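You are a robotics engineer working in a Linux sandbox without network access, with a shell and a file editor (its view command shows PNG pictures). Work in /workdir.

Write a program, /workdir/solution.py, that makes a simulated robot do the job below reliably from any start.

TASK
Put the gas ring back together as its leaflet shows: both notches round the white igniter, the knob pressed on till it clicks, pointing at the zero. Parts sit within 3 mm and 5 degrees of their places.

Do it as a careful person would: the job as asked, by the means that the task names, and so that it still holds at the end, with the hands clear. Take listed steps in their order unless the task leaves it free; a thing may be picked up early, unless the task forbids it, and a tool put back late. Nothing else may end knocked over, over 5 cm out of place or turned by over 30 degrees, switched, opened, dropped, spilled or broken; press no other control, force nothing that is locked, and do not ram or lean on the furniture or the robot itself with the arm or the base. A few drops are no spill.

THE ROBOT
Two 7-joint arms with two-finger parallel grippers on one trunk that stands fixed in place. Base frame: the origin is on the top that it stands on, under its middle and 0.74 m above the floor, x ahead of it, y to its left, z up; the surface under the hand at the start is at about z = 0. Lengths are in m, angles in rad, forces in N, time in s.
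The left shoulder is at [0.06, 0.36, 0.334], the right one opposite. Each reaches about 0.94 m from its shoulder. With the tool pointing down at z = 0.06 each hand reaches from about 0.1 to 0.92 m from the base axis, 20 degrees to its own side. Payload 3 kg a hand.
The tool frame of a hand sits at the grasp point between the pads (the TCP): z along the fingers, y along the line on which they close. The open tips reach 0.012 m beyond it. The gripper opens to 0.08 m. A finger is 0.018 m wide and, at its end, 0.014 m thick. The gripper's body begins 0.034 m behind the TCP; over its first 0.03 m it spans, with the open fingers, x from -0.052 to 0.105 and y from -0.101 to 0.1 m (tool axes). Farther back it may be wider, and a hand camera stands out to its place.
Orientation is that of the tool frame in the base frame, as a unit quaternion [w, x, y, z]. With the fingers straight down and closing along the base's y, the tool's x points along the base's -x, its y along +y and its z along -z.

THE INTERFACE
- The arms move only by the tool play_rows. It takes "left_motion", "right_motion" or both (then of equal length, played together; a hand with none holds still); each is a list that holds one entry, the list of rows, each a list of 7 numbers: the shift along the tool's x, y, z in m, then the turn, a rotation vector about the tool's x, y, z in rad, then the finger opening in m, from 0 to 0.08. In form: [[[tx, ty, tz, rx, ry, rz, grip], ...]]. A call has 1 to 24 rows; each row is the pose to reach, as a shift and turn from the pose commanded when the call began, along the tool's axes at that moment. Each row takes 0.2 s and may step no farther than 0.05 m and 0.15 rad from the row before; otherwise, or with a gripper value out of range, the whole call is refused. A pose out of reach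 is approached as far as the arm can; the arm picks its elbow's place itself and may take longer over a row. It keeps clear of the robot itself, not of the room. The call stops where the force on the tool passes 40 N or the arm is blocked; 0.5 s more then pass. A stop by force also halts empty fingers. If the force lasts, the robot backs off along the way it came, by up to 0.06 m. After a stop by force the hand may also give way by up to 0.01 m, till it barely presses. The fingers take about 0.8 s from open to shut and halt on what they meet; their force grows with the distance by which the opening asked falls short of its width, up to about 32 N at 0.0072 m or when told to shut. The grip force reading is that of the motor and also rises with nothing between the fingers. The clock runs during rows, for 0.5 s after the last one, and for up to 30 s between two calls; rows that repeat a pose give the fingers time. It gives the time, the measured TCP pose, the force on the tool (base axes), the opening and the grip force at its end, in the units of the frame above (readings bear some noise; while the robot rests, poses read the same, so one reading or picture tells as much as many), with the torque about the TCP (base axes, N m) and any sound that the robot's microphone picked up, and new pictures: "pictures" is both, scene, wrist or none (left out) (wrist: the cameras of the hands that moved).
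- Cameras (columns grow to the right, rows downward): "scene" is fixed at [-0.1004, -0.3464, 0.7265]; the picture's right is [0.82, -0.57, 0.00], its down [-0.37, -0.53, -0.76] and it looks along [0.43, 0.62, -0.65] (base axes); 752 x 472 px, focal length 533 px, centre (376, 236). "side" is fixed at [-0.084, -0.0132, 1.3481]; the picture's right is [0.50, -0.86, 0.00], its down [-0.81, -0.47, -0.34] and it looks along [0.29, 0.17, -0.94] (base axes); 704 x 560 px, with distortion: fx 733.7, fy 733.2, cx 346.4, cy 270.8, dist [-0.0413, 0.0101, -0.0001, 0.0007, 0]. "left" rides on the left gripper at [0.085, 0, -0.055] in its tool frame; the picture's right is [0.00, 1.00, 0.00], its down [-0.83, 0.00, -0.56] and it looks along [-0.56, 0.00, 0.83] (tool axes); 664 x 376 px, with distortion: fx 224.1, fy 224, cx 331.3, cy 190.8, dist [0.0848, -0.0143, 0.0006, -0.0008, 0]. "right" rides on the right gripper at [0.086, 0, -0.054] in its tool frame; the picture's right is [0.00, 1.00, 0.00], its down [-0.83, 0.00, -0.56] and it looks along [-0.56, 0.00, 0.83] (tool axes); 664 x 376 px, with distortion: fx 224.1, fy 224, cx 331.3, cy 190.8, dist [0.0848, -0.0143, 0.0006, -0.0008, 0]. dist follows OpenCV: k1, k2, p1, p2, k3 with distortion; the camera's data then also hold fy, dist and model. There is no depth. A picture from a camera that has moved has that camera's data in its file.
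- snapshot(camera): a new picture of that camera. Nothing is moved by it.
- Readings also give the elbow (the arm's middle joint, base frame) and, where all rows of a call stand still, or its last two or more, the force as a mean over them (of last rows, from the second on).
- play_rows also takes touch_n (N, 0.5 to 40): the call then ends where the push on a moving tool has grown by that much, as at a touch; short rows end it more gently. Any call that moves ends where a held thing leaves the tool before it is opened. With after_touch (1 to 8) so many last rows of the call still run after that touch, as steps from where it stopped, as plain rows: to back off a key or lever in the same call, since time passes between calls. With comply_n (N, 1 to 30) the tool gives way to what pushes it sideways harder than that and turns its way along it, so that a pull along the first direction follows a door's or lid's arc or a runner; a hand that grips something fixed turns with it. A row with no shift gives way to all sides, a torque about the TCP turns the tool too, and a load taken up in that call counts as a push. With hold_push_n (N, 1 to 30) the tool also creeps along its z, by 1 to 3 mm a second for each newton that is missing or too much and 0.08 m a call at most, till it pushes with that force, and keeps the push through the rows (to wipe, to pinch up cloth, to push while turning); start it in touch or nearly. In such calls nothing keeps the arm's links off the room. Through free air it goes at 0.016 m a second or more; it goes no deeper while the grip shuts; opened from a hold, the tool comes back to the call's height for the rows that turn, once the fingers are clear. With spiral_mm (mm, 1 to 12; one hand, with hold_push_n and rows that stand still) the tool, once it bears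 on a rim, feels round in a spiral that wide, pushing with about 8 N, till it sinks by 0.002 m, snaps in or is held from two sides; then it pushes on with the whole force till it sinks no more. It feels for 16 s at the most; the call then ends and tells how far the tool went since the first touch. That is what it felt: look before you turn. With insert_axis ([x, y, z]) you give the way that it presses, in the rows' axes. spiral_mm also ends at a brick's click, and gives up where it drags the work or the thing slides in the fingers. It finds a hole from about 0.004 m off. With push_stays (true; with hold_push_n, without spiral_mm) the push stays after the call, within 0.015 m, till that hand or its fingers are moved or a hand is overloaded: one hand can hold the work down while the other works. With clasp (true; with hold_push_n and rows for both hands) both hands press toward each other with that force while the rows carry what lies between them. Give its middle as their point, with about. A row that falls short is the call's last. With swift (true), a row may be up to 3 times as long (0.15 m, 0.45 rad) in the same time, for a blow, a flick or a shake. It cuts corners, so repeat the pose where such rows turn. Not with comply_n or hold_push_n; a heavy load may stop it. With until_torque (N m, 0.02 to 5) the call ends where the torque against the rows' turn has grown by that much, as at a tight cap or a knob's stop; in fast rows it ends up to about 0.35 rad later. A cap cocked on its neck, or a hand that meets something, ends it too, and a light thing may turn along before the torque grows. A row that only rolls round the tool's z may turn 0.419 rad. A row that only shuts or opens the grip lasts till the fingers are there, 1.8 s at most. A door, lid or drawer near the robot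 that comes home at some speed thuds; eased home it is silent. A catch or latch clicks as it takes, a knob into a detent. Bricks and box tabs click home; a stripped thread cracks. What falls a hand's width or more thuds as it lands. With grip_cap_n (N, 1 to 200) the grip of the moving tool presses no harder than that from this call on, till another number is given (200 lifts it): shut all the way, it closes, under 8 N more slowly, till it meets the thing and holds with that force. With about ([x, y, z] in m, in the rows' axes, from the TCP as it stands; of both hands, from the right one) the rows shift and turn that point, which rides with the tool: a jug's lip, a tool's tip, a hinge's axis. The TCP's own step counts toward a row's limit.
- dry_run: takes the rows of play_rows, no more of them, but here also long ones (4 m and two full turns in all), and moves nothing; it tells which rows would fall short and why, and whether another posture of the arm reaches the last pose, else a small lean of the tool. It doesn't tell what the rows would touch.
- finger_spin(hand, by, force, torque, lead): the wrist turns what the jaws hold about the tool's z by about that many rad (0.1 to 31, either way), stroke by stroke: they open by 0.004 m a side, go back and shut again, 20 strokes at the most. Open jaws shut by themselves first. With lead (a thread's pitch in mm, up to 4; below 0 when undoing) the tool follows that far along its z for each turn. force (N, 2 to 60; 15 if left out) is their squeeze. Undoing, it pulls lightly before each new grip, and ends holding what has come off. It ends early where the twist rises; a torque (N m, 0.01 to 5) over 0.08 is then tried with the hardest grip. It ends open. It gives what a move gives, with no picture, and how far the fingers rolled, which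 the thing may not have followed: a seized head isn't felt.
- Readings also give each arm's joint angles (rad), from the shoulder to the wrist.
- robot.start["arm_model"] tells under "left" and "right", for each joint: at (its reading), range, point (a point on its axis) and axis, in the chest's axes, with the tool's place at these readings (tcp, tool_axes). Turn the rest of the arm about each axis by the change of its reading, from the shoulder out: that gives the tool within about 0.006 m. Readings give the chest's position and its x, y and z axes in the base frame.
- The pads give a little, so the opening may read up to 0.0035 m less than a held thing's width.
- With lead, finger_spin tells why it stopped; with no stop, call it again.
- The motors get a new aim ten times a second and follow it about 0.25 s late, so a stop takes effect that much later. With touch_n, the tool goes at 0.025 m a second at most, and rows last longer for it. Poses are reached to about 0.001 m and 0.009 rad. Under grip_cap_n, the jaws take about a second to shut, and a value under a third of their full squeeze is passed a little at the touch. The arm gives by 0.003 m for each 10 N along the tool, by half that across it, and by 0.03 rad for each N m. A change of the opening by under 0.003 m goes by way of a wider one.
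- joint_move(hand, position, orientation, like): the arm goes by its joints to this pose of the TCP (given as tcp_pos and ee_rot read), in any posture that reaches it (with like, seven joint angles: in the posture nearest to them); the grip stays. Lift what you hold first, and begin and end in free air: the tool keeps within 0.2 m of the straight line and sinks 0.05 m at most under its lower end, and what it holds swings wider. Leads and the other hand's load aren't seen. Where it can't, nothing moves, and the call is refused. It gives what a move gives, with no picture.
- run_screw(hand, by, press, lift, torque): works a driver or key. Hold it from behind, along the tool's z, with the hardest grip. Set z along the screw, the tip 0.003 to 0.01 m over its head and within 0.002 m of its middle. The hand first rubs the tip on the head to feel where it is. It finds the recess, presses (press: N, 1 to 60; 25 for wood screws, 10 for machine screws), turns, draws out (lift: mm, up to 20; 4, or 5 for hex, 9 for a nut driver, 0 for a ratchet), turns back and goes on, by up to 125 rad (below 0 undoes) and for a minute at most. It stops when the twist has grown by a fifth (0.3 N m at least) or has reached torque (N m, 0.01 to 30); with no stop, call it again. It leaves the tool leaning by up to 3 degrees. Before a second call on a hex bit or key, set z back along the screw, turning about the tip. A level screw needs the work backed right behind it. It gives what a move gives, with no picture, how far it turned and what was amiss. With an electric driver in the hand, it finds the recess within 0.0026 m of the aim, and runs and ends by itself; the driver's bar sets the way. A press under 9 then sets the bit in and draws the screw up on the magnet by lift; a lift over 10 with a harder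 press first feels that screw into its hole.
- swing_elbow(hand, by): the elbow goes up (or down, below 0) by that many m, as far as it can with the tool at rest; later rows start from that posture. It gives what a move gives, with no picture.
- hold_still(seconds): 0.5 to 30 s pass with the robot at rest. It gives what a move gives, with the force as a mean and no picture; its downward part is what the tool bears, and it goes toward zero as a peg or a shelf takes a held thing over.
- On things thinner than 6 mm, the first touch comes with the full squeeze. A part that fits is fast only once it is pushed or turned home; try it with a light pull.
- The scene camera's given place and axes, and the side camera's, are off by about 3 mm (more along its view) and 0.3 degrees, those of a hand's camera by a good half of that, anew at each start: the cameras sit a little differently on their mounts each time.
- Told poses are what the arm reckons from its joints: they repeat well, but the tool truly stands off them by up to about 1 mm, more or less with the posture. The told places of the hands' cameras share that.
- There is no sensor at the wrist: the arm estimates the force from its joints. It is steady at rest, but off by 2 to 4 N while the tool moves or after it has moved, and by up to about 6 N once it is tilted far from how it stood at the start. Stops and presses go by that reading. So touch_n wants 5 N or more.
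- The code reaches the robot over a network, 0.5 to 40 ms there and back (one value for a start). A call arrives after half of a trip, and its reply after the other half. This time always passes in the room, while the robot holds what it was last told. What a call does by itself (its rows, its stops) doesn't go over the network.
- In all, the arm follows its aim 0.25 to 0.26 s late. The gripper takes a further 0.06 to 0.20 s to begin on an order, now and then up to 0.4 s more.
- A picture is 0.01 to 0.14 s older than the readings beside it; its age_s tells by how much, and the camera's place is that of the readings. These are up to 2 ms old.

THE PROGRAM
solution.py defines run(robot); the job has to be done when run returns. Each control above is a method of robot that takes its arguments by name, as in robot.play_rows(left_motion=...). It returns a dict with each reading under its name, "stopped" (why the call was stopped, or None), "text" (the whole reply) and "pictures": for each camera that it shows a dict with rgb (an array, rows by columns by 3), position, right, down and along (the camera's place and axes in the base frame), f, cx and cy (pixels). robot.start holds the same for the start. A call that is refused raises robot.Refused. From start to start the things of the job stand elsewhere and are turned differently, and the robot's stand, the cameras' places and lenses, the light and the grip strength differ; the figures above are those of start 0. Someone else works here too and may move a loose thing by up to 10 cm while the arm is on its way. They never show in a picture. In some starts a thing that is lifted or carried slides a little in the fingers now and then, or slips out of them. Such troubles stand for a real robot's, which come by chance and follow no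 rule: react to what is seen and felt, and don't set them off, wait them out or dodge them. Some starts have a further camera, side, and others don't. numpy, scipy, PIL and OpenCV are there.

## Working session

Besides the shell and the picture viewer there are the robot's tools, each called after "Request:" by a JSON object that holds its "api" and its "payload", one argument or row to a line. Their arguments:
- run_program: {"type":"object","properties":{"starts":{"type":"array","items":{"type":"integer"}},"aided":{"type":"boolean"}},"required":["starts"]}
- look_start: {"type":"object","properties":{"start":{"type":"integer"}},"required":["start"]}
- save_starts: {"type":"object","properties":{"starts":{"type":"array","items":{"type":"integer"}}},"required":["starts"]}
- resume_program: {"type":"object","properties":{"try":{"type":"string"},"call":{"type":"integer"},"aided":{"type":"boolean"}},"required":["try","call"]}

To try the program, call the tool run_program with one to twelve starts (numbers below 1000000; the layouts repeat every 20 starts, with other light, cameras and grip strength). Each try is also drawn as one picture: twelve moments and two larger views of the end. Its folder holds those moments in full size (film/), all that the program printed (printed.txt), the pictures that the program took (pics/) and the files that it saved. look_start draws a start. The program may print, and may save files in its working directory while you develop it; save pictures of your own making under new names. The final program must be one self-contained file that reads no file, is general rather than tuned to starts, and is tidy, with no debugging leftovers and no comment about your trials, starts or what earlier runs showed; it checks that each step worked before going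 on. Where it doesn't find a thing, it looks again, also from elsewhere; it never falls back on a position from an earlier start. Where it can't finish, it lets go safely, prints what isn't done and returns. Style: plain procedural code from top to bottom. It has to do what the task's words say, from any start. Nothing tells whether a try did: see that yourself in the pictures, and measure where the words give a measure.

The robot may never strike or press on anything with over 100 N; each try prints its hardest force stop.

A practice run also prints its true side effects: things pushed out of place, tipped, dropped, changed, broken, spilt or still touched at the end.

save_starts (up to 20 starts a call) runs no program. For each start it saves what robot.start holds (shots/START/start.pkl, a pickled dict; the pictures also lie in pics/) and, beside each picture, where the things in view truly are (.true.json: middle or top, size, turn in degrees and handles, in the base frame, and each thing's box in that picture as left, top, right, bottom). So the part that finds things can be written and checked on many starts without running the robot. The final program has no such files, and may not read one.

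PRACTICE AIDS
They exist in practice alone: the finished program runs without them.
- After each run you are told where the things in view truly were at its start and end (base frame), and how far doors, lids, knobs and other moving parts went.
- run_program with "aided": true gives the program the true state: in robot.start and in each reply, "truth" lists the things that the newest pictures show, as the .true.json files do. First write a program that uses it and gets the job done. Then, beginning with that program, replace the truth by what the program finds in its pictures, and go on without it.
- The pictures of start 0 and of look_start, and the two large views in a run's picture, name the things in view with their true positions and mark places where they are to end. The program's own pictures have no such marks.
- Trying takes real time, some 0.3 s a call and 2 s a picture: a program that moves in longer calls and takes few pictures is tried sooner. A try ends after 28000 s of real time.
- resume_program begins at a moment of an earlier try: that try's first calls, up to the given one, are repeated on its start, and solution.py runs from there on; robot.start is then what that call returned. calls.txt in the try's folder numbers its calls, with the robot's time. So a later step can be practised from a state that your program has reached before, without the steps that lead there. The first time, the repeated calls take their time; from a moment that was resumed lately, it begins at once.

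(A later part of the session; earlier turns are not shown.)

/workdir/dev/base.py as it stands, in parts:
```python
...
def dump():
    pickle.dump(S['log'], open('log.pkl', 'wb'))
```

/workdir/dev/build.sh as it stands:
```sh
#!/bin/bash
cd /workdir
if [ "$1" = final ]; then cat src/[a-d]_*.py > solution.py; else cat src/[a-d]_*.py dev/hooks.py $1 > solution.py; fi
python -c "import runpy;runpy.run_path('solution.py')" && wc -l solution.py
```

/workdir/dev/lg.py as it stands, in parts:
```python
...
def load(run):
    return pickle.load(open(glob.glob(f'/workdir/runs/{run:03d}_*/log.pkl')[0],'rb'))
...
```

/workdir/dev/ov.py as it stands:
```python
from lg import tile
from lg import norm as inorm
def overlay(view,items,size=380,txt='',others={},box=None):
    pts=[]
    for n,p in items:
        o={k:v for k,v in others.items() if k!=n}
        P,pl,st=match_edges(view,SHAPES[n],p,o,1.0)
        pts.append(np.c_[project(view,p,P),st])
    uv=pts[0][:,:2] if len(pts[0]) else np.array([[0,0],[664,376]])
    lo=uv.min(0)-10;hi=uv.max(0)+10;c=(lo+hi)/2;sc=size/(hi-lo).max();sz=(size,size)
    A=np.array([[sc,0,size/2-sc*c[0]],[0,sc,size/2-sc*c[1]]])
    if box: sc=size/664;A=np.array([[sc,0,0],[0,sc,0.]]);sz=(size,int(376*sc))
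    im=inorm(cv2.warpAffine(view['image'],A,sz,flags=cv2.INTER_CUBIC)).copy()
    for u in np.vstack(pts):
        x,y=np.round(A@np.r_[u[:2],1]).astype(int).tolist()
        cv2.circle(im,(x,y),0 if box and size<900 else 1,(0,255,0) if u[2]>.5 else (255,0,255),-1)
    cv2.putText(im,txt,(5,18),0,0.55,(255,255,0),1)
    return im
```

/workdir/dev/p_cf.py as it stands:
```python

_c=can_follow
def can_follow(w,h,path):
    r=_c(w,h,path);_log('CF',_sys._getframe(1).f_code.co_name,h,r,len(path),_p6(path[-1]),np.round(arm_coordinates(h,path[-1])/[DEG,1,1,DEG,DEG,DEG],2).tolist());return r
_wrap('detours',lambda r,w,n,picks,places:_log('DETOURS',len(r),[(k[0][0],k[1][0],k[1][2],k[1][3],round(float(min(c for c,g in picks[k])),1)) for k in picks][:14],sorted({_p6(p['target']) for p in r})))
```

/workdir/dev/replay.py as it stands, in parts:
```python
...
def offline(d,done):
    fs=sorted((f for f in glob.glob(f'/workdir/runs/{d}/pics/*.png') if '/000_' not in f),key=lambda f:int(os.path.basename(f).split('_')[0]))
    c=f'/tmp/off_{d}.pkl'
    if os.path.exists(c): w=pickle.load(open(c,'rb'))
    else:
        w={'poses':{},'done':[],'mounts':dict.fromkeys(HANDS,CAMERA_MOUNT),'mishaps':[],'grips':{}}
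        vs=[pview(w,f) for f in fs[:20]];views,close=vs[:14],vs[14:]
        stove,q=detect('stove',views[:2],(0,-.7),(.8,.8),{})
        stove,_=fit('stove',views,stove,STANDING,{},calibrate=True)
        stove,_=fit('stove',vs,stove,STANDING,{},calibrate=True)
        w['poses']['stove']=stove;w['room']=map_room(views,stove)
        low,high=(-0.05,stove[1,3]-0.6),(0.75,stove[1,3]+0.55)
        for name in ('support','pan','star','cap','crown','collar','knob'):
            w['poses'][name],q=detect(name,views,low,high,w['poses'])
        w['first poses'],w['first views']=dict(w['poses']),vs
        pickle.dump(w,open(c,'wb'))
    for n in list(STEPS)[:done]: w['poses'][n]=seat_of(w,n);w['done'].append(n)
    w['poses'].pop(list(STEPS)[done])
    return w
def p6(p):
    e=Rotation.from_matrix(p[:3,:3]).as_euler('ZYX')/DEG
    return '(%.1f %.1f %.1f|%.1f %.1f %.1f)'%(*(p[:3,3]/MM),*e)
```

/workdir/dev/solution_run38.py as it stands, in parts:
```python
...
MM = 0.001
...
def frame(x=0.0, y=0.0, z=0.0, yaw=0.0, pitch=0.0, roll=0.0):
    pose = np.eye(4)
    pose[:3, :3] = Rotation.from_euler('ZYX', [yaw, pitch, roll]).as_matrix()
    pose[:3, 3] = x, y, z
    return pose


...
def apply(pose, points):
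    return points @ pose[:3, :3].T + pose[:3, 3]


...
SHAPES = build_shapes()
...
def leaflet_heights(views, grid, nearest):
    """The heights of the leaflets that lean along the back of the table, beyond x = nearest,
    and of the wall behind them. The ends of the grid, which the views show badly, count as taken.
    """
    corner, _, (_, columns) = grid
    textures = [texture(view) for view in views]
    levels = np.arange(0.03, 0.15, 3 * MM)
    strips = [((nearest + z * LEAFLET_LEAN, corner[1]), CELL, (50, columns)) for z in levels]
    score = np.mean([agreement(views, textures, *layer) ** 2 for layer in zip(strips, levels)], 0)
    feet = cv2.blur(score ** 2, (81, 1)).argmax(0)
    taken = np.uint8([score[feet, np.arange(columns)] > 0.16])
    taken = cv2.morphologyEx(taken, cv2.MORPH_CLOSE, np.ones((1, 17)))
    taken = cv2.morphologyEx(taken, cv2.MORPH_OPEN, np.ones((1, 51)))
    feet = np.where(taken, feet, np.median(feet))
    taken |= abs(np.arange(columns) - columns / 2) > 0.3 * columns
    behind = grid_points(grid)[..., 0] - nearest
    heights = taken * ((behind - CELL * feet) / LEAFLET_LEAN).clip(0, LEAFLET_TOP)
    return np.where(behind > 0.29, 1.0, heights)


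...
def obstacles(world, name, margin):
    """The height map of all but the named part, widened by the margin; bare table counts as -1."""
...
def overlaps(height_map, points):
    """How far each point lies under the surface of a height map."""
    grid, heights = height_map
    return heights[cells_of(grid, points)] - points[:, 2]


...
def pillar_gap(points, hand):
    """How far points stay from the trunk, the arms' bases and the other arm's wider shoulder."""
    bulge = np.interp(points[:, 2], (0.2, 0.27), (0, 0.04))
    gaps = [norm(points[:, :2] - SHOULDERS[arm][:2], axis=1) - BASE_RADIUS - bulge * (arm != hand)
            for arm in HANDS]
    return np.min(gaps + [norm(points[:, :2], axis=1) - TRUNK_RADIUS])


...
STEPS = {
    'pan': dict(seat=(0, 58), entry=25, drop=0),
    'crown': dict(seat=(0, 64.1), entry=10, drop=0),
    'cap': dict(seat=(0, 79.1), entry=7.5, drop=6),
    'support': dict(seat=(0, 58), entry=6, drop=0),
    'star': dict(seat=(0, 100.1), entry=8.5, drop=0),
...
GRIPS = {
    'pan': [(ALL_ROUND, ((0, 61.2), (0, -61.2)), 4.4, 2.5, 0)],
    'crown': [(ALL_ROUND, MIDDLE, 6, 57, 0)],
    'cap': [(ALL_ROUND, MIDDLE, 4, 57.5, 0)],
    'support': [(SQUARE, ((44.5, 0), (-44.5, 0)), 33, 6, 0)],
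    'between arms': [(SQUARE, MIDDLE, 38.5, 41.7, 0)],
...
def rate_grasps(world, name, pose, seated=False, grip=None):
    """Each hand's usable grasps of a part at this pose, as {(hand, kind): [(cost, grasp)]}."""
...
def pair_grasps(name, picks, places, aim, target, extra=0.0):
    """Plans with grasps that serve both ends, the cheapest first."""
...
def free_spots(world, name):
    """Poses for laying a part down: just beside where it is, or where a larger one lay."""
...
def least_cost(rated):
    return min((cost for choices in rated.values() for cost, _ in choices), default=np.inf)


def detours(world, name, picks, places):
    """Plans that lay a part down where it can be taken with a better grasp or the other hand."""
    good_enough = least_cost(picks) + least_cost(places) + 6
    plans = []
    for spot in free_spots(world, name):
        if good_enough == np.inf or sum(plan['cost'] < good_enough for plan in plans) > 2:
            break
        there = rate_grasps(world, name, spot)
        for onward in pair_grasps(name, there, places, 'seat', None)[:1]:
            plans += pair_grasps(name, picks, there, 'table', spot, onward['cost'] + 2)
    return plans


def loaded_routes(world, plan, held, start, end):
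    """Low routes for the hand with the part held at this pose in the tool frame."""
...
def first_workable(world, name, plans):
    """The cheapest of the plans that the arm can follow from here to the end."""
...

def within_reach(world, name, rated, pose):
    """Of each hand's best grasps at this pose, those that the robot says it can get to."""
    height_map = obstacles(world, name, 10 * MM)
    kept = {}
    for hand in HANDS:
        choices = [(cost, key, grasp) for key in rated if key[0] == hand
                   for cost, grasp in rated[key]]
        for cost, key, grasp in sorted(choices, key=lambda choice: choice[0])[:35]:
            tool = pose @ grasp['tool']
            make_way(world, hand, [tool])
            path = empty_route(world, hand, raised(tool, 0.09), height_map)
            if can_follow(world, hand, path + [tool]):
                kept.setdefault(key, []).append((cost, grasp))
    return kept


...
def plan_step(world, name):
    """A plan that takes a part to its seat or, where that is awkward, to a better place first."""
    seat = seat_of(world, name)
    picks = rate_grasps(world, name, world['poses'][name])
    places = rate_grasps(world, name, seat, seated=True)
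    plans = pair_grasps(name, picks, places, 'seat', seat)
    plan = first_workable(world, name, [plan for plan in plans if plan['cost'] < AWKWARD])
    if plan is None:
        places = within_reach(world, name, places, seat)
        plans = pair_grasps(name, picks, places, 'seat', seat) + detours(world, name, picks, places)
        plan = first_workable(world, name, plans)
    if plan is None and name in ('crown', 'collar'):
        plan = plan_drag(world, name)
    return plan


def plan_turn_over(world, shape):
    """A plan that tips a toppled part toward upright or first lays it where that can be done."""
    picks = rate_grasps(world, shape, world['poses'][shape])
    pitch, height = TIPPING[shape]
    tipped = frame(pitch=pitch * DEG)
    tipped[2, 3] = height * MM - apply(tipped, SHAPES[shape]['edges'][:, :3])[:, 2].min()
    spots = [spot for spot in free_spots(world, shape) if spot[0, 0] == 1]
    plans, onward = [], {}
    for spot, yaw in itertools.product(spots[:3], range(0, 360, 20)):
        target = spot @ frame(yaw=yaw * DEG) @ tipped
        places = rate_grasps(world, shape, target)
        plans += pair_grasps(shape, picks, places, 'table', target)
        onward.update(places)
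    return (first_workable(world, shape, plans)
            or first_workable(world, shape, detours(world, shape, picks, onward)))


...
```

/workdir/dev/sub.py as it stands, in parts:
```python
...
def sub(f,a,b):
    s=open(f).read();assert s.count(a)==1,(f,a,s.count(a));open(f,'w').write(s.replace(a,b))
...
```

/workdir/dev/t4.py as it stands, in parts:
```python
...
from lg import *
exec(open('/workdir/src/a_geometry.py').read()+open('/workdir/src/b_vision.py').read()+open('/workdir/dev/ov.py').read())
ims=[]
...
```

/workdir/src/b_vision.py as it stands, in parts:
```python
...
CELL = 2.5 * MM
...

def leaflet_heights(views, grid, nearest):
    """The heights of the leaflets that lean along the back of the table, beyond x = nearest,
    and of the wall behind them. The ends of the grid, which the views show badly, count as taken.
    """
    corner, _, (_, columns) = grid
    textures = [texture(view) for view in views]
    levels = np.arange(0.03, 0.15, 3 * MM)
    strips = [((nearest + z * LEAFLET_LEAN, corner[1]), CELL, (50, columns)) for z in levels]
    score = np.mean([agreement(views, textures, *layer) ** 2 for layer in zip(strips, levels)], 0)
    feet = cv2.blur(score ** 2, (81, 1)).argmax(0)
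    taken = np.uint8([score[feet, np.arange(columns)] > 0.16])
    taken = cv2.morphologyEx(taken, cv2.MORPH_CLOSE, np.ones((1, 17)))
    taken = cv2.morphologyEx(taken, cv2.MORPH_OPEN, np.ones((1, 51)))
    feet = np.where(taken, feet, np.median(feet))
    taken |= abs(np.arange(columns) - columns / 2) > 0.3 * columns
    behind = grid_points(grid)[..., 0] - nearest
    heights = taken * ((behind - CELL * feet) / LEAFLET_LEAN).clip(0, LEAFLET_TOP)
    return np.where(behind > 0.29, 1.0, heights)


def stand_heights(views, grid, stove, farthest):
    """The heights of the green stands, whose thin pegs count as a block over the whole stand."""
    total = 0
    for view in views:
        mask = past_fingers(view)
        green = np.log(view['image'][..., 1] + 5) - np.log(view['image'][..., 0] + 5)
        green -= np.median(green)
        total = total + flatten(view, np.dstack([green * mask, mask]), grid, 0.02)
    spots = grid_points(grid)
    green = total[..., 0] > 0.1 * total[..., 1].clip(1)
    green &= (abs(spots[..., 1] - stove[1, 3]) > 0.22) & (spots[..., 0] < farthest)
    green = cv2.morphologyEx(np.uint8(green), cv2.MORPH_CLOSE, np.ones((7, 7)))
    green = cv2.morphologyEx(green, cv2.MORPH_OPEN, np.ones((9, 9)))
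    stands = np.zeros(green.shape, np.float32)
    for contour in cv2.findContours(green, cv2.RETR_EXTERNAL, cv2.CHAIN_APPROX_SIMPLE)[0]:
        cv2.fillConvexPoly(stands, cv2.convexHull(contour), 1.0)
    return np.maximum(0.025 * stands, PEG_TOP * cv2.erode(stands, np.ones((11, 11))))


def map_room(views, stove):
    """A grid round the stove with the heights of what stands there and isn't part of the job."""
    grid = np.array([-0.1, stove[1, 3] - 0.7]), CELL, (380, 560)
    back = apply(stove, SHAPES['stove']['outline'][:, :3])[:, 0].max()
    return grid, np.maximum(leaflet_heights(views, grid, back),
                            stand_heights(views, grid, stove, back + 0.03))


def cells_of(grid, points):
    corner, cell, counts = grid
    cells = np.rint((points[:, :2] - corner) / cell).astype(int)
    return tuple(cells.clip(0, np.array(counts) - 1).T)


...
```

```bash
cd /workdir && sed -n '/PLAN knob right/,/SEARCH knob/p' runs/041_start118/log.txt | cut -c1-250 | head -30; ls dev; sed -n 1,60p dev/lg.py
```

```text
  392 PLAN knob right call 335 pitch 7 r0.651 tw-11 yaw71 -> r0.446 tw120 yaw-120 cost 21.8 (189.7 93.2 0.0|90.0 0.0 0.0) w36 J-0.8,-0.6,0.5,2.6,0.3,1.1,-1.0 table
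  392 CF travel right True 35 (571.5 8.8 77.5|-108.8 -7.0 -180.0) [37.08, 0.65, 0.08, -10.87, 7.0, 0.0]
  421   f184 close_in knob v104/1 q0.00 [0.00 0.00 0.00|0.00 0.00 -0.00] (571.3 8.3 0.0|-78.8 0.0 0.0) T([0.621, 0.012] y-76.0 t0 z0.0)
  421   f185 close_in knob v104/1 q0.00 [-0.00 -0.00 0.00|-0.00 0.00 -0.00] (571.3 8.3 0.0|68.2 0.0 0.0) T([0.621, 0.012] y-76.0 t0 z0.0)
  422 PICK knob None 0.054 0.0
  430 CF travel left True 52 (520.3 51.1 219.6|140.0 -5.0 180.0) [-34.06, 0.57, 0.22, 39.06, 5.0, 0.0]
  443 CF travel left True 15 (520.3 -34.4 219.6|-140.0 -5.0 -180.0) [-38.92, 0.61, 0.22, 123.92, 5.0, 0.0]
  446 CF travel left True 28 (575.3 11.7 230.3|40.0 -22.0 180.0) [-41.13, 0.61, 0.23, -53.87, 22.0, 0.0]
  453   f186 sightings knob v105 q0.92 (639.0 12.6 0.0|-76.4 0.0 0.0) T([0.64, 0.013] y-76.0 t0 z0.0) 
  453 SEARCH knob (639.0 12.6 0.0|-76.4 0.0 0.0) T([0.64, 0.013] y-76.0 t0 z0.0)
ba.py
base.py
build.sh
e1.py
e2.py
e3.py
e4.py
e5.py
e6.py
e7.py
e8.py
geo.py
h1.py
h2.py
hooks.py
ik.py
k1.py
k2.py
k3.py
k4.py
k5.py
krun.sh
kset.py
lay.py
lay2.py
lg.py
m1.py
m2.py
m3.py
meas.py
mkresume.py
mont.py
mos.py
ov.py
p_all.py
p_cf.py
p_drop.py
p_grip.py
p_pan.py
p_resume.py
p_sup.py
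p_topple.py
r102.py
r118.py
r118b.py
r118c.py
r84.py
replay.py
s1.py
s2.py
show.py
solution_run35.py
solution_run38.py
stove.pkl
sub.py
sum.py
sum2.py
t.py
t1.py
t12.py
t13.py
t2.py
t3.py
t4.py
t5.py
t6.py
t7.py
t8.py
t9.py
import pickle,cv2,numpy as np,glob,sys
def load(run):
    return pickle.load(open(glob.glob(f'/workdir/runs/{run:03d}_*/log.pkl')[0],'rb'))
def pic(e): return e[3]['pictures'][e[1]]
def norm(im): return np.clip(im.astype(float)*235/max(60,np.percentile(im,99.7)),0,255).astype(np.uint8)
def tile(ims,cols,out):
    H=max(i.shape[0] for i in ims);W=max(i.shape[1] for i in ims)
    ims=[cv2.copyMakeBorder(i,0,H-i.shape[0],0,W-i.shape[1],cv2.BORDER_CONSTANT) for i in ims]
    while len(ims)%cols: ims.append(ims[0]*0)
    cv2.imwrite('/workdir/v/'+out+'.png',np.vstack([np.hstack(ims[i:i+cols]) for i in range(0,len(ims),cols)])[:,:,::-1])
def crop(rgb,c,sc,txt=''):
    im=norm(rgb[c[1]:c[3],c[0]:c[2]])
    im=cv2.resize(im,None,fx=sc,fy=sc,interpolation=cv2.INTER_CUBIC)
    cv2.putText(im,txt,(5,18),0,0.6,(255,255,0),1)
    return im
def loads(run,s):
    return pickle.load(open(f'/workdir/runs/{run:03d}_start{s}/log.pkl','rb'))
```

```bash
cd /workdir && nproc && cat > dev/mc.py <<'E'
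import os;os.environ['OMP_NUM_THREADS']=os.environ['OPENBLAS_NUM_THREADS']='1'
exec(open('/workdir/dev/replay.py').read())
cv2.setNumThreads(1)
from multiprocessing import Pool
def dirof(s): return ('036_start%d' if s<110 else '038_start%d')%s
def job(s):
    out=[];rng=np.random.default_rng(s)
    for i,name in enumerate(STEPS):
        w=offline(dirof(s),i);p0=w['first poses'][name];hm=obstacles(w,name,5*MM);n=0
        for _ in range(200):
            a=rng.uniform(0,2*np.pi);r=rng.uniform(.04,.1);v=r*np.array([np.cos(a),np.sin(a)])
            ok=True
            for f in (.33,.66,1):
                p=frame(*v*f)@p0;c=apply(p,SHAPES[name]['cover'])
                ok&=overlaps(hm,c).max()<-.5 and pillar_gap(c,None)>0 and p[0,3]>0
            if not ok: continue
            w['poses'][name]=p;cost=least_cost(rate_grasps(w,name,p))
            if cost==np.inf and name=='support': cost=least_cost(rate_grasps(w,name,p,grip='between arms'))
            if cost==np.inf and name in('crown','collar'): cost=least_cost({k:v for k,v in rate_grasps(w,name,p,grip='hook').items() if k[1][0]>10})
            out.append((s,name,p,cost));n+=1
            if n==14: break
    return out
if __name__=='__main__':
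    R=sum(Pool(os.cpu_count()).map(job,range(100,120),1),[])
    pickle.dump(R,open('/tmp/mc.pkl','wb'))
    for name in STEPS:
        c=np.array([r[3] for r in R if r[1]==name]);print(name,len(c),'none %d'%(c==np.inf).sum(),'>10: %d'%((c>10)&(c<np.inf)).sum())
    for s,n,p,c in R:
        if c==np.inf: print(s,n,p6(p))
E
time timeout 570 python dev/mc.py
```

```text
2
pan 280 none 0 >10: 0
crown 280 none 0 >10: 2
cap 280 none 4 >10: 0
support 280 none 0 >10: 0
star 280 none 0 >10: 0
collar 280 none 7 >10: 9
knob 280 none 28 >10: 9
101 cap (662.8 249.9 0.0|-0.0 0.0 0.0)
101 cap (677.9 264.7 0.0|-0.0 0.0 0.0)
101 cap (660.4 309.4 0.0|-0.0 0.0 0.0)
102 knob (668.6 -337.4 0.0|-75.6 0.0 0.0)
102 knob (654.3 -429.9 0.0|-75.6 0.0 0.0)
102 knob (670.7 -396.1 0.0|-75.6 0.0 0.0)
103 knob (483.7 -385.1 0.0|8.7 0.0 0.0)
104 knob (611.0 -385.1 0.0|110.2 0.0 0.0)
104 knob (606.2 -359.3 0.0|110.2 0.0 0.0)
104 knob (598.4 -325.8 0.0|110.2 0.0 0.0)
104 knob (606.3 -291.2 0.0|110.2 0.0 0.0)
105 cap (319.2 538.6 0.0|0.0 0.0 0.0)
107 knob (460.4 -440.8 0.0|165.7 0.0 0.0)
109 collar (633.4 -380.6 0.0|0.0 0.0 0.0)
111 knob (593.5 61.9 0.0|106.2 0.0 0.0)
111 knob (600.4 63.8 0.0|106.2 0.0 0.0)
112 collar (702.6 -371.7 0.0|0.0 0.0 0.0)
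112 collar (636.0 -407.0 0.0|0.0 0.0 0.0)
112 collar (650.3 -400.1 0.0|0.0 0.0 0.0)
112 collar (655.4 -398.3 0.0|0.0 0.0 0.0)
112 collar (686.2 -422.3 0.0|0.0 0.0 0.0)
112 collar (689.2 -345.4 0.0|0.0 0.0 0.0)
115 knob (618.8 -410.3 0.0|177.3 0.0 0.0)
115 knob (612.7 -479.5 0.0|177.3 0.0 0.0)
116 knob (583.2 -283.5 0.0|-62.7 0.0 0.0)
116 knob (618.3 -291.3 0.0|-62.7 0.0 0.0)
116 knob (592.6 -268.5 0.0|-62.7 0.0 0.0)
116 knob (595.6 -326.7 0.0|-62.7 0.0 0.0)
118 knob (609.9 47.8 0.0|-78.4 0.0 0.0)
118 knob (628.7 -0.6 0.0|-78.4 0.0 0.0)
118 knob (665.0 6.5 0.0|-78.4 0.0 0.0)
118 knob (644.3 68.0 0.0|-78.4 0.0 0.0)
118 knob (638.2 -38.2 0.0|-78.4 0.0 0.0)
118 knob (582.7 60.4 0.0|-78.4 0.0 0.0)
118 knob (658.0 56.3 0.0|-78.4 0.0 0.0)
119 knob (676.7 -312.7 0.0|1.2 0.0 0.0)
119 knob (693.1 -285.4 0.0|1.2 0.0 0.0)
119 knob (705.2 -369.0 0.0|1.2 0.0 0.0)
119 knob (643.0 -263.8 0.0|1.2 0.0 0.0)
real	6m11.104s
user	11m39.451s
sys	0m2.949s
```

```bash
cd /workdir && cat > dev/mc2.py <<'E'
import os;os.environ['OMP_NUM_THREADS']=os.environ['OPENBLAS_NUM_THREADS']='1'
exec(open('/workdir/dev/replay.py').read())
import inspect,re
cv2.setNumThreads(1)
src=open('/workdir/src/b_vision.py').read()
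f=src[src.index('def leaflet_heights'):src.index('def stand_heights')]
exec(f.replace('0.3 * columns','0.5 * columns').replace('leaflet_heights','raw_heights'))
exec(f.replace('0.3 * columns','0.32 * columns'))
from multiprocessing import Pool
def dirof(s): return ('036_start%d' if s<110 else '038_start%d')%s
R=[r for r in pickle.load(open('/tmp/mc.pkl','rb')) if r[3]==np.inf]
for n in ('cap','collar','knob'): GRIPS['fine '+n]=[(range(0,360,5),*g[1:]) for g in GRIPS[n]]
def job(s):
    w=offline(dirof(s),0);st=w['poses']['stove'];grid=w['room'][0];views=w['first views'][:14]
    back = apply(st, SHAPES['stove']['outline'][:, :3])[:, 0].max()
    h=raw_heights(views,grid,back);i=cells_of(grid,np.array([[back+.2,0,0]]))[0][0]
    out=['%d edges %s'%(s,np.round(np.flatnonzero(np.diff(h[i]>0))*CELL-.7,3))]
    room=map_room(views,st)
    for s_,name,p,c in R:
        if s_!=s: continue
        w=offline(dirof(s),list(STEPS).index(name));w['poses'][name]=p
        a=least_cost(rate_grasps(w,name,p,grip='fine '+name));w['room']=room
        b=least_cost(rate_grasps(w,name,p));c=least_cost(rate_grasps(w,name,p,grip='fine '+name))
        out.append('    %s %s fine %.1f room %.1f both %.1f'%(name,p6(p),a,b,c))
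    return '\n'.join(out)
if __name__=='__main__': print('\n'.join(Pool(2).map(job,range(100,120),1)))
E
time timeout 570 python dev/mc2.py; python - <<'E'
import json,glob
f=sorted(glob.glob('/workdir/shots/18/pics/*.true.json'))
for g in f:
    d=json.load(open(g))
    for t in (d if isinstance(d,list) else d.get('things',d.get('truth',[]))):
        if 'leaflet' in t['name']: print(t)
E
```

```text
100 edges [-0.655 -0.435 -0.262  0.183  0.415  0.58 ]
101 edges [-0.655 -0.435 -0.217  0.225  0.42   0.57 ]
    cap (662.8 249.9 0.0|-0.0 0.0 0.0) fine inf room inf both inf
    cap (677.9 264.7 0.0|-0.0 0.0 0.0) fine inf room inf both inf
    cap (660.4 309.4 0.0|-0.0 0.0 0.0) fine inf room inf both inf
102 edges [-0.66  -0.432 -0.197  0.24   0.42   0.575]
    knob (668.6 -337.4 0.0|-75.6 0.0 0.0) fine 18.8 room 9.6 both 5.4
    knob (654.3 -429.9 0.0|-75.6 0.0 0.0) fine inf room inf both inf
    knob (670.7 -396.1 0.0|-75.6 0.0 0.0) fine inf room 15.6 both 15.6
103 edges [-0.435 -0.22   0.225  0.415  0.57   0.622]
    knob (483.7 -385.1 0.0|8.7 0.0 0.0) fine 4.0 room 8.6 both 4.0
104 edges [-0.435 -0.265  0.175  0.42   0.572]
    knob (611.0 -385.1 0.0|110.2 0.0 0.0) fine inf room inf both inf
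    knob (606.2 -359.3 0.0|110.2 0.0 0.0) fine inf room 4.2 both 4.2
    knob (598.4 -325.8 0.0|110.2 0.0 0.0) fine 15.9 room 15.9 both 4.0
    knob (606.3 -291.2 0.0|110.2 0.0 0.0) fine inf room inf both inf
105 edges [-0.665 -0.432 -0.195  0.24   0.418  0.578]
    cap (319.2 538.6 0.0|0.0 0.0 0.0) fine inf room inf both inf
106 edges [-0.435 -0.215  0.223]
107 edges [-0.435 -0.262  0.183  0.415  0.575]
    knob (460.4 -440.8 0.0|165.7 0.0 0.0) fine inf room inf both inf
108 edges [-0.665 -0.432 -0.21   0.23   0.415  0.575]
109 edges [-0.658 -0.435 -0.242  0.202  0.418  0.572]
    collar (633.4 -380.6 0.0|0.0 0.0 0.0) fine inf room inf both inf
110 edges [-0.655 -0.435 -0.175  0.263  0.418  0.57 ]
111 edges [-0.435 -0.21   0.223  0.415  0.572]
    knob (593.5 61.9 0.0|106.2 0.0 0.0) fine inf room 6.7 both 6.7
    knob (600.4 63.8 0.0|106.2 0.0 0.0) fine inf room 6.7 both 6.7
112 edges [-0.655 -0.435 -0.265  0.178  0.415  0.572]
    collar (702.6 -371.7 0.0|0.0 0.0 0.0) fine inf room inf both inf
    collar (636.0 -407.0 0.0|0.0 0.0 0.0) fine inf room inf both inf
    collar (650.3 -400.1 0.0|0.0 0.0 0.0) fine inf room inf both inf
    collar (655.4 -398.3 0.0|0.0 0.0 0.0) fine inf room inf both inf
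    collar (686.2 -422.3 0.0|0.0 0.0 0.0) fine inf room inf both inf
    collar (689.2 -345.4 0.0|0.0 0.0 0.0) fine inf room inf both inf
113 edges [-0.432 -0.275  0.165  0.42   0.558]
114 edges [-0.432 -0.232  0.213  0.415  0.572]
115 edges [-0.652 -0.432 -0.24   0.195  0.418  0.572]
    knob (618.8 -410.3 0.0|177.3 0.0 0.0) fine 5.5 room 14.1 both 4.0
    knob (612.7 -479.5 0.0|177.3 0.0 0.0) fine inf room 6.2 both 6.2
116 edges [-0.435 -0.285  0.158  0.415  0.575  0.622]
    knob (583.2 -283.5 0.0|-62.7 0.0 0.0) fine inf room inf both 6.4
    knob (618.3 -291.3 0.0|-62.7 0.0 0.0) fine inf room inf both inf
    knob (592.6 -268.5 0.0|-62.7 0.0 0.0) fine inf room inf both inf
    knob (595.6 -326.7 0.0|-62.7 0.0 0.0) fine inf room inf both inf
117 edges [-0.652 -0.435 -0.24   0.198  0.415  0.572]
118 edges [-0.665 -0.432 -0.27   0.165  0.415  0.572]
    knob (609.9 47.8 0.0|-78.4 0.0 0.0) fine inf room inf both inf
    knob (628.7 -0.6 0.0|-78.4 0.0 0.0) fine inf room inf both inf
    knob (665.0 6.5 0.0|-78.4 0.0 0.0) fine inf room inf both inf
    knob (644.3 68.0 0.0|-78.4 0.0 0.0) fine inf room inf both inf
    knob (638.2 -38.2 0.0|-78.4 0.0 0.0) fine inf room inf both inf
    knob (582.7 60.4 0.0|-78.4 0.0 0.0) fine inf room inf both inf
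    knob (658.0 56.3 0.0|-78.4 0.0 0.0) fine inf room inf both inf
119 edges [-0.655 -0.432 -0.197  0.24   0.418  0.572]
    knob (676.7 -312.7 0.0|1.2 0.0 0.0) fine inf room inf both inf
    knob (693.1 -285.4 0.0|1.2 0.0 0.0) fine inf room inf both inf
    knob (705.2 -369.0 0.0|1.2 0.0 0.0) fine inf room 16.7 both 6.7
    knob (643.0 -263.8 0.0|1.2 0.0 0.0) fine inf room inf both inf
real	0m35.217s
user	1m3.309s
sys	0m3.337s
```

```bash
cd /workdir && cat dev/sub.py && python - <<'E'
exec(open('/workdir/dev/sub.py').read())
sub(B,"    taken |= abs(np.arange(columns) - columns / 2) > 0.3 * columns\n",
"    taken[0, :round(0.18 * columns)] = taken[0, round(0.8 * columns):] = 1\n")
sub(D,'''def detours(world, name, picks, places):
    """Plans that lay a part down where it can be taken with a better grasp or the other hand."""
    good_enough = least_cost(picks) + least_cost(places) + 6
    plans = []
    for spot in free_spots(world, name):
        if good_enough == np.inf or sum(plan['cost'] < good_enough for plan in plans) > 2:
            break
        there = rate_grasps(world, name, spot)
        for onward in pair_grasps(name, there, places, 'seat', None)[:1]:
            plans += pair_grasps(name, picks, there, 'table', spot, onward['cost'] + 2)
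    return plans


''','')
sub(D,'''def within_reach(world''','''def plan_detour(world, name, picks, places, rivals=()):
    """A plan that lays a part down where it can be taken with a better grasp or the other hand,
    or one of the rival plans where that is cheaper.
    """
    good_enough = least_cost(picks) + least_cost(places) + 6
    plans = list(rivals)
    for spot in free_spots(world, name) if good_enough < np.inf else ():
        there = rate_grasps(world, name, spot)
        for onward in pair_grasps(name, there, places, 'seat', None)[:1]:
            plans += pair_grasps(name, picks, there, 'table', spot, onward['cost'] + 2)
        good = [plan for plan in plans if plan['cost'] < good_enough]
        if sum(plan['aim'] == 'table' for plan in good) > 2:
            chosen = first_workable(world, name, good)
            if chosen:
                return chosen
            plans = [plan for plan in plans if plan['cost'] >= good_enough]
    return first_workable(world, name, plans)


def within_reach(world''')
sub(D,'''        plans = pair_grasps(name, picks, places, 'seat', seat) + detours(world, name, picks, places)
        plan = first_workable(world, name, plans)
''','''        plans = pair_grasps(name, picks, places, 'seat', seat)
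        plan = plan_detour(world, name, picks, places, plans)
''')
sub(D,'''    return (first_workable(world, shape, plans)
            or first_workable(world, shape, detours(world, shape, picks, onward)))
''','''    return first_workable(world, shape, plans) or plan_detour(world, shape, picks, onward)
''')
E
sed -i "/^_wrap('detours'/d" dev/p_cf.py; grep -n "detours" src/*.py dev/hooks.py; diff -r src src_bak38 | head -90; dev/build.sh dev/p_cf.py
```

```text
A,B,C,D=['/workdir/src/'+n for n in('a_geometry.py','b_vision.py','c_motion.py','d_job.py')];H='/workdir/dev/hooks.py'
def sub(f,a,b):
    s=open(f).read();assert s.count(a)==1,(f,a,s.count(a));open(f,'w').write(s.replace(a,b))
def func(f,name,text):
    import re
    s=open(f).read();m=re.search(r'^def '+name+r'\(.*?(?=^\n\n\S|\Z)',s,re.S|re.M);assert m,name
    open(f,'w').write(s[:m.start()]+(text.strip('\n')+'\n' if text else '')+s[m.end()+(0 if text else 2):])
diff -r src/b_vision.py src_bak38/b_vision.py
385c385
<     taken[0, :round(0.18 * columns)] = taken[0, round(0.8 * columns):] = 1
---
>     taken |= abs(np.arange(columns) - columns / 2) > 0.3 * columns
diff -r src/d_job.py src_bak38/d_job.py
348a349,361
> def detours(world, name, picks, places):
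>     """Plans that lay a part down where it can be taken with a better grasp or the other hand."""
>     good_enough = least_cost(picks) + least_cost(places) + 6
>     plans = []
>     for spot in free_spots(world, name):
>         if good_enough == np.inf or sum(plan['cost'] < good_enough for plan in plans) > 2:
>             break
>         there = rate_grasps(world, name, spot)
>         for onward in pair_grasps(name, there, places, 'seat', None)[:1]:
>             plans += pair_grasps(name, picks, there, 'table', spot, onward['cost'] + 2)
>     return plans
> 
> 
377,395d389
< def plan_detour(world, name, picks, places, rivals=()):
<     """A plan that lays a part down where it can be taken with a better grasp or the other hand,
<     or one of the rival plans where that is cheaper.
<     """
<     good_enough = least_cost(picks) + least_cost(places) + 6
<     plans = list(rivals)
<     for spot in free_spots(world, name) if good_enough < np.inf else ():
<         there = rate_grasps(world, name, spot)
<         for onward in pair_grasps(name, there, places, 'seat', None)[:1]:
<             plans += pair_grasps(name, picks, there, 'table', spot, onward['cost'] + 2)
<         good = [plan for plan in plans if plan['cost'] < good_enough]
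<         if sum(plan['aim'] == 'table' for plan in good) > 2:
<             chosen = first_workable(world, name, good)
<             if chosen:
<                 return chosen
<             plans = [plan for plan in plans if plan['cost'] >= good_enough]
<     return first_workable(world, name, plans)
< 
< 
430,431c424,425
<         plans = pair_grasps(name, picks, places, 'seat', seat)
<         plan = plan_detour(world, name, picks, places, plans)
---
>         plans = pair_grasps(name, picks, places, 'seat', seat) + detours(world, name, picks, places)
>         plan = first_workable(world, name, plans)
450c444,445
<     return first_workable(world, shape, plans) or plan_detour(world, shape, picks, onward)
---
>     return (first_workable(world, shape, plans)
>             or first_workable(world, shape, detours(world, shape, picks, onward)))
1885 solution.py
```

Request:
{"api": "run_program", "payload": {
  "starts": [118,38,111,98],
  "aided": true
}}

```text
start 118: the program ran to its end; ended at 927 s after 735 calls; force stops 0; side effects: none; picture: runs/042_start118/film.png
truly, at the start (base frame, m): drip pan middle [0.191, 0.093, 0.007], turned 137.0 degrees; burner crown middle [0.536, 0.588, 0.011], turned 34.0 degrees; burner cap middle [0.441, 0.548, 0.007], turned -57.0 degrees; pan support middle [0.232, 0.568, 0.025], turned 174.0 degrees; coffee pot star middle [0.436, 0.185, 0.006], turned 130.0 degrees; knob collar middle [0.446, 0.037, 0.004], turned -29.0 degrees; gas knob middle [0.572, 0.008, 0.011], turned -78.0 degrees; gas ring middle [0.346, 0.36, 0.042], turned -90.0 degrees; tall peg middle [0.414, -0.087, 0.062], turned 90.0 degrees; short peg middle [0.414, -0.043, 0.041], turned 90.0 degrees; tall peg middle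 [0.37, -0.043, 0.062], turned 90.0 degrees; toy pail middle [0.436, 0.75, 0.017], turned 120.0 degrees; grey stone ring middle [0.346, 0.765, 0.006], turned 90.0 degrees; short peg middle [0.37, -0.087, 0.041], turned 90.0 degrees; red stone ring middle [0.251, 0.765, 0.006], turned 123.0 degrees; gas ring leaflet middle [0.63, 0.299, 0.133], turned -92.0 degrees
truly, at the end (base frame, m): drip pan middle [0.362, 0.361, 0.065], turned -90.0 degrees; burner crown middle [0.363, 0.36, 0.075], turned -90.0 degrees; burner cap middle [0.362, 0.36, 0.086], turned 3.0 degrees; pan support middle [0.362, 0.36, 0.083], turned 90.0 degrees; coffee pot star middle [0.362, 0.36, 0.106], turned 180.0 degrees; knob collar middle [0.243, 0.36, 0.062], turned -166.0 degrees; gas knob middle [0.243, 0.36, 0.078], turned -90.0 degrees; gas ring middle [0.346, 0.36, 0.042], turned -90.0 degrees; saucer rack leaflet middle [0.63, -0.3, 0.133], turned -90.0 degrees; gas ring leaflet middle [0.63, 0.299, 0.133], turned -92.0 degrees; peg rail middle [0.463, -0.3, 0.009], turned 90.0 degrees; peg rail middle [0.401, -0.3, 0.009], turned 90.0 degrees; drip slab middle [0.281, -0.3, 0.013], turned -90.0 degrees; tall peg middle [0.414, -0.087, 0.062], turned 90.0 degrees
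A part has slipped out of the right hand.
A part has slipped out of the right hand.
The gas ring is back together.

start 38: the program ran to its end; ended at 817 s after 618 calls; force stops 0; side effects: none; picture: runs/042_start38/film.png
truly, at the start (base frame, m): drip pan middle [0.191, 0.094, 0.007], turned 137.0 degrees; burner crown middle [0.536, 0.589, 0.011], turned 34.0 degrees; burner cap middle [0.441, 0.548, 0.007], turned -57.0 degrees; pan support middle [0.231, 0.568, 0.025], turned 174.0 degrees; coffee pot star middle [0.436, 0.185, 0.006], turned 130.0 degrees; knob collar middle [0.446, 0.037, 0.004], turned -29.0 degrees; gas knob middle [0.572, 0.009, 0.011], turned -78.0 degrees; short peg middle [0.414, -0.043, 0.041], turned 90.0 degrees; gas ring middle [0.346, 0.36, 0.042], turned -90.0 degrees; tall peg middle [0.37, -0.043, 0.062], turned 90.0 degrees; tall peg middle [0.414, -0.087, 0.062], turned 90.0 degrees; gas ring leaflet middle [0.63, 0.3, 0.133], turned -92.0 degrees; short peg middle [0.37, -0.087, 0.041], turned 90.0 degrees; short peg middle [0.326, -0.043, 0.041], turned 90.0 degrees; tall peg middle [0.282, -0.043, 0.062], turned 90.0 degrees; short peg middle [0.326, -0.087, 0.041], turned 90.0 degrees
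truly, at the end (base frame, m): drip pan middle [0.362, 0.36, 0.065], turned -90.0 degrees; burner crown middle [0.362, 0.36, 0.075], turned -90.0 degrees; burner cap middle [0.362, 0.36, 0.086], turned 4.0 degrees; pan support middle [0.362, 0.36, 0.083], turned 90.0 degrees; coffee pot star middle [0.363, 0.359, 0.106], turned -180.0 degrees; knob collar middle [0.243, 0.36, 0.062], turned -178.0 degrees; gas knob middle [0.243, 0.36, 0.078], turned -89.0 degrees; gas ring middle [0.346, 0.36, 0.042], turned -90.0 degrees; saucer rack leaflet middle [0.63, -0.3, 0.133], turned -90.0 degrees; gas ring leaflet middle [0.63, 0.3, 0.133], turned -92.0 degrees; peg rail middle [0.463, -0.3, 0.009], turned 90.0 degrees; peg rail middle [0.401, -0.3, 0.009], turned 90.0 degrees; drip slab middle [0.281, -0.3, 0.013], turned -90.0 degrees; tall peg middle [0.414, -0.087, 0.062], turned 90.0 degrees
The gas ring is back together.

start 111: the program ran to its end; ended at 545 s after 414 calls; force stops 0; side effects: none; picture: runs/042_start111/film.png
truly, at the start (base frame, m): drip pan middle [0.217, 0.169, 0.007], turned -165.0 degrees; burner crown middle [0.467, 0.619, 0.011], turned -80.0 degrees; burner cap middle [0.368, 0.643, 0.007], turned -142.0 degrees; pan support middle [0.168, 0.683, 0.025], turned 79.0 degrees; coffee pot star middle [0.384, 0.223, 0.006], turned 117.0 degrees; knob collar middle [0.501, 0.212, 0.004], turned 97.0 degrees; gas knob middle [0.517, 0.097, 0.011], turned 106.0 degrees; gas ring middle [0.346, 0.46, 0.042], turned -90.0 degrees; tall peg middle [0.414, 0.013, 0.062], turned 90.0 degrees; short peg middle [0.414, 0.057, 0.041], turned 90.0 degrees; tall peg middle [0.37, 0.057, 0.062], turned 90.0 degrees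; short peg middle [0.37, 0.013, 0.041], turned 90.0 degrees; gas ring leaflet middle [0.63, 0.46, 0.133], turned -90.0 degrees; short peg middle [0.326, 0.057, 0.041], turned 90.0 degrees; short peg middle [0.326, 0.013, 0.041], turned 90.0 degrees; tall peg middle [0.282, 0.057, 0.062], turned 90.0 degrees
truly, at the end (base frame, m): drip pan middle [0.362, 0.459, 0.065], turned -90.0 degrees; burner crown middle [0.363, 0.46, 0.075], turned -90.0 degrees; burner cap middle [0.362, 0.46, 0.086], turned -156.0 degrees; pan support middle [0.362, 0.46, 0.083], turned 90.0 degrees; coffee pot star middle [0.362, 0.46, 0.106], turned 180.0 degrees; knob collar middle [0.243, 0.46, 0.062], turned -149.0 degrees; gas knob middle [0.243, 0.46, 0.078], turned -89.0 degrees; gas ring leaflet middle [0.63, 0.46, 0.133], turned -90.0 degrees; gas ring middle [0.346, 0.46, 0.042], turned -90.0 degrees; saucer rack leaflet middle [0.63, -0.2, 0.133], turned -90.0 degrees; peg rail middle [0.401, -0.2, 0.009], turned 90.0 degrees; peg rail middle [0.463, -0.2, 0.009], turned 90.0 degrees; drip slab middle [0.281, -0.2, 0.013], turned -90.0 degrees
The gas ring is back together.

start 98: the program ran to its end; ended at 845 s after 651 calls; force stops 1, the hardest at 40 N; side effects: none; picture: runs/042_start98/film.png
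truly, at the start (base frame, m): drip pan middle [0.191, 0.094, 0.007], turned 137.0 degrees; burner crown middle [0.536, 0.589, 0.011], turned 34.0 degrees; burner cap middle [0.441, 0.548, 0.007], turned -57.0 degrees; pan support middle [0.231, 0.568, 0.025], turned 174.0 degrees; coffee pot star middle [0.436, 0.185, 0.006], turned 130.0 degrees; knob collar middle [0.446, 0.037, 0.004], turned -29.0 degrees; gas knob middle [0.572, 0.009, 0.011], turned -78.0 degrees; tall peg middle [0.414, -0.087, 0.062], turned 90.0 degrees; short peg middle [0.414, -0.043, 0.041], turned 90.0 degrees; tall peg middle [0.37, -0.043, 0.062], turned 90.0 degrees; short peg middle [0.37, -0.087, 0.041], turned 90.0 degrees; gas ring leaflet middle [0.63, 0.3, 0.133], turned -92.0 degrees; short peg middle [0.326, -0.043, 0.041], turned 90.0 degrees; gas ring middle [0.346, 0.36, 0.042], turned -90.0 degrees; short peg middle [0.326, -0.087, 0.041], turned 90.0 degrees; tall peg middle [0.282, -0.043, 0.062], turned 90.0 degrees
truly, at the end (base frame, m): drip pan middle [0.38, 0.265, 0.065], turned -98.0 degrees; burner crown middle [0.38, 0.264, 0.075], turned -97.0 degrees; burner cap middle [0.379, 0.264, 0.086], turned -41.0 degrees; pan support middle [0.38, 0.264, 0.083], turned 76.0 degrees; coffee pot star middle [0.38, 0.263, 0.106], turned 166.0 degrees; knob collar middle [0.265, 0.293, 0.062], turned 16.0 degrees; gas knob middle [0.265, 0.293, 0.078], turned -104.0 degrees; gas ring leaflet middle [0.63, 0.3, 0.133], turned -92.0 degrees; saucer rack leaflet middle [0.63, -0.3, 0.133], turned -90.0 degrees; gas ring middle [0.365, 0.268, 0.042], turned -104.0 degrees; peg rail middle [0.463, -0.3, 0.009], turned 90.0 degrees; peg rail middle [0.401, -0.3, 0.009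], turned 90.0 degrees; drip slab middle [0.281, -0.3, 0.013], turned -90.0 degrees; tall peg middle [0.414, -0.087, 0.062], turned 90.0 degrees
The gas ring is back together.
```

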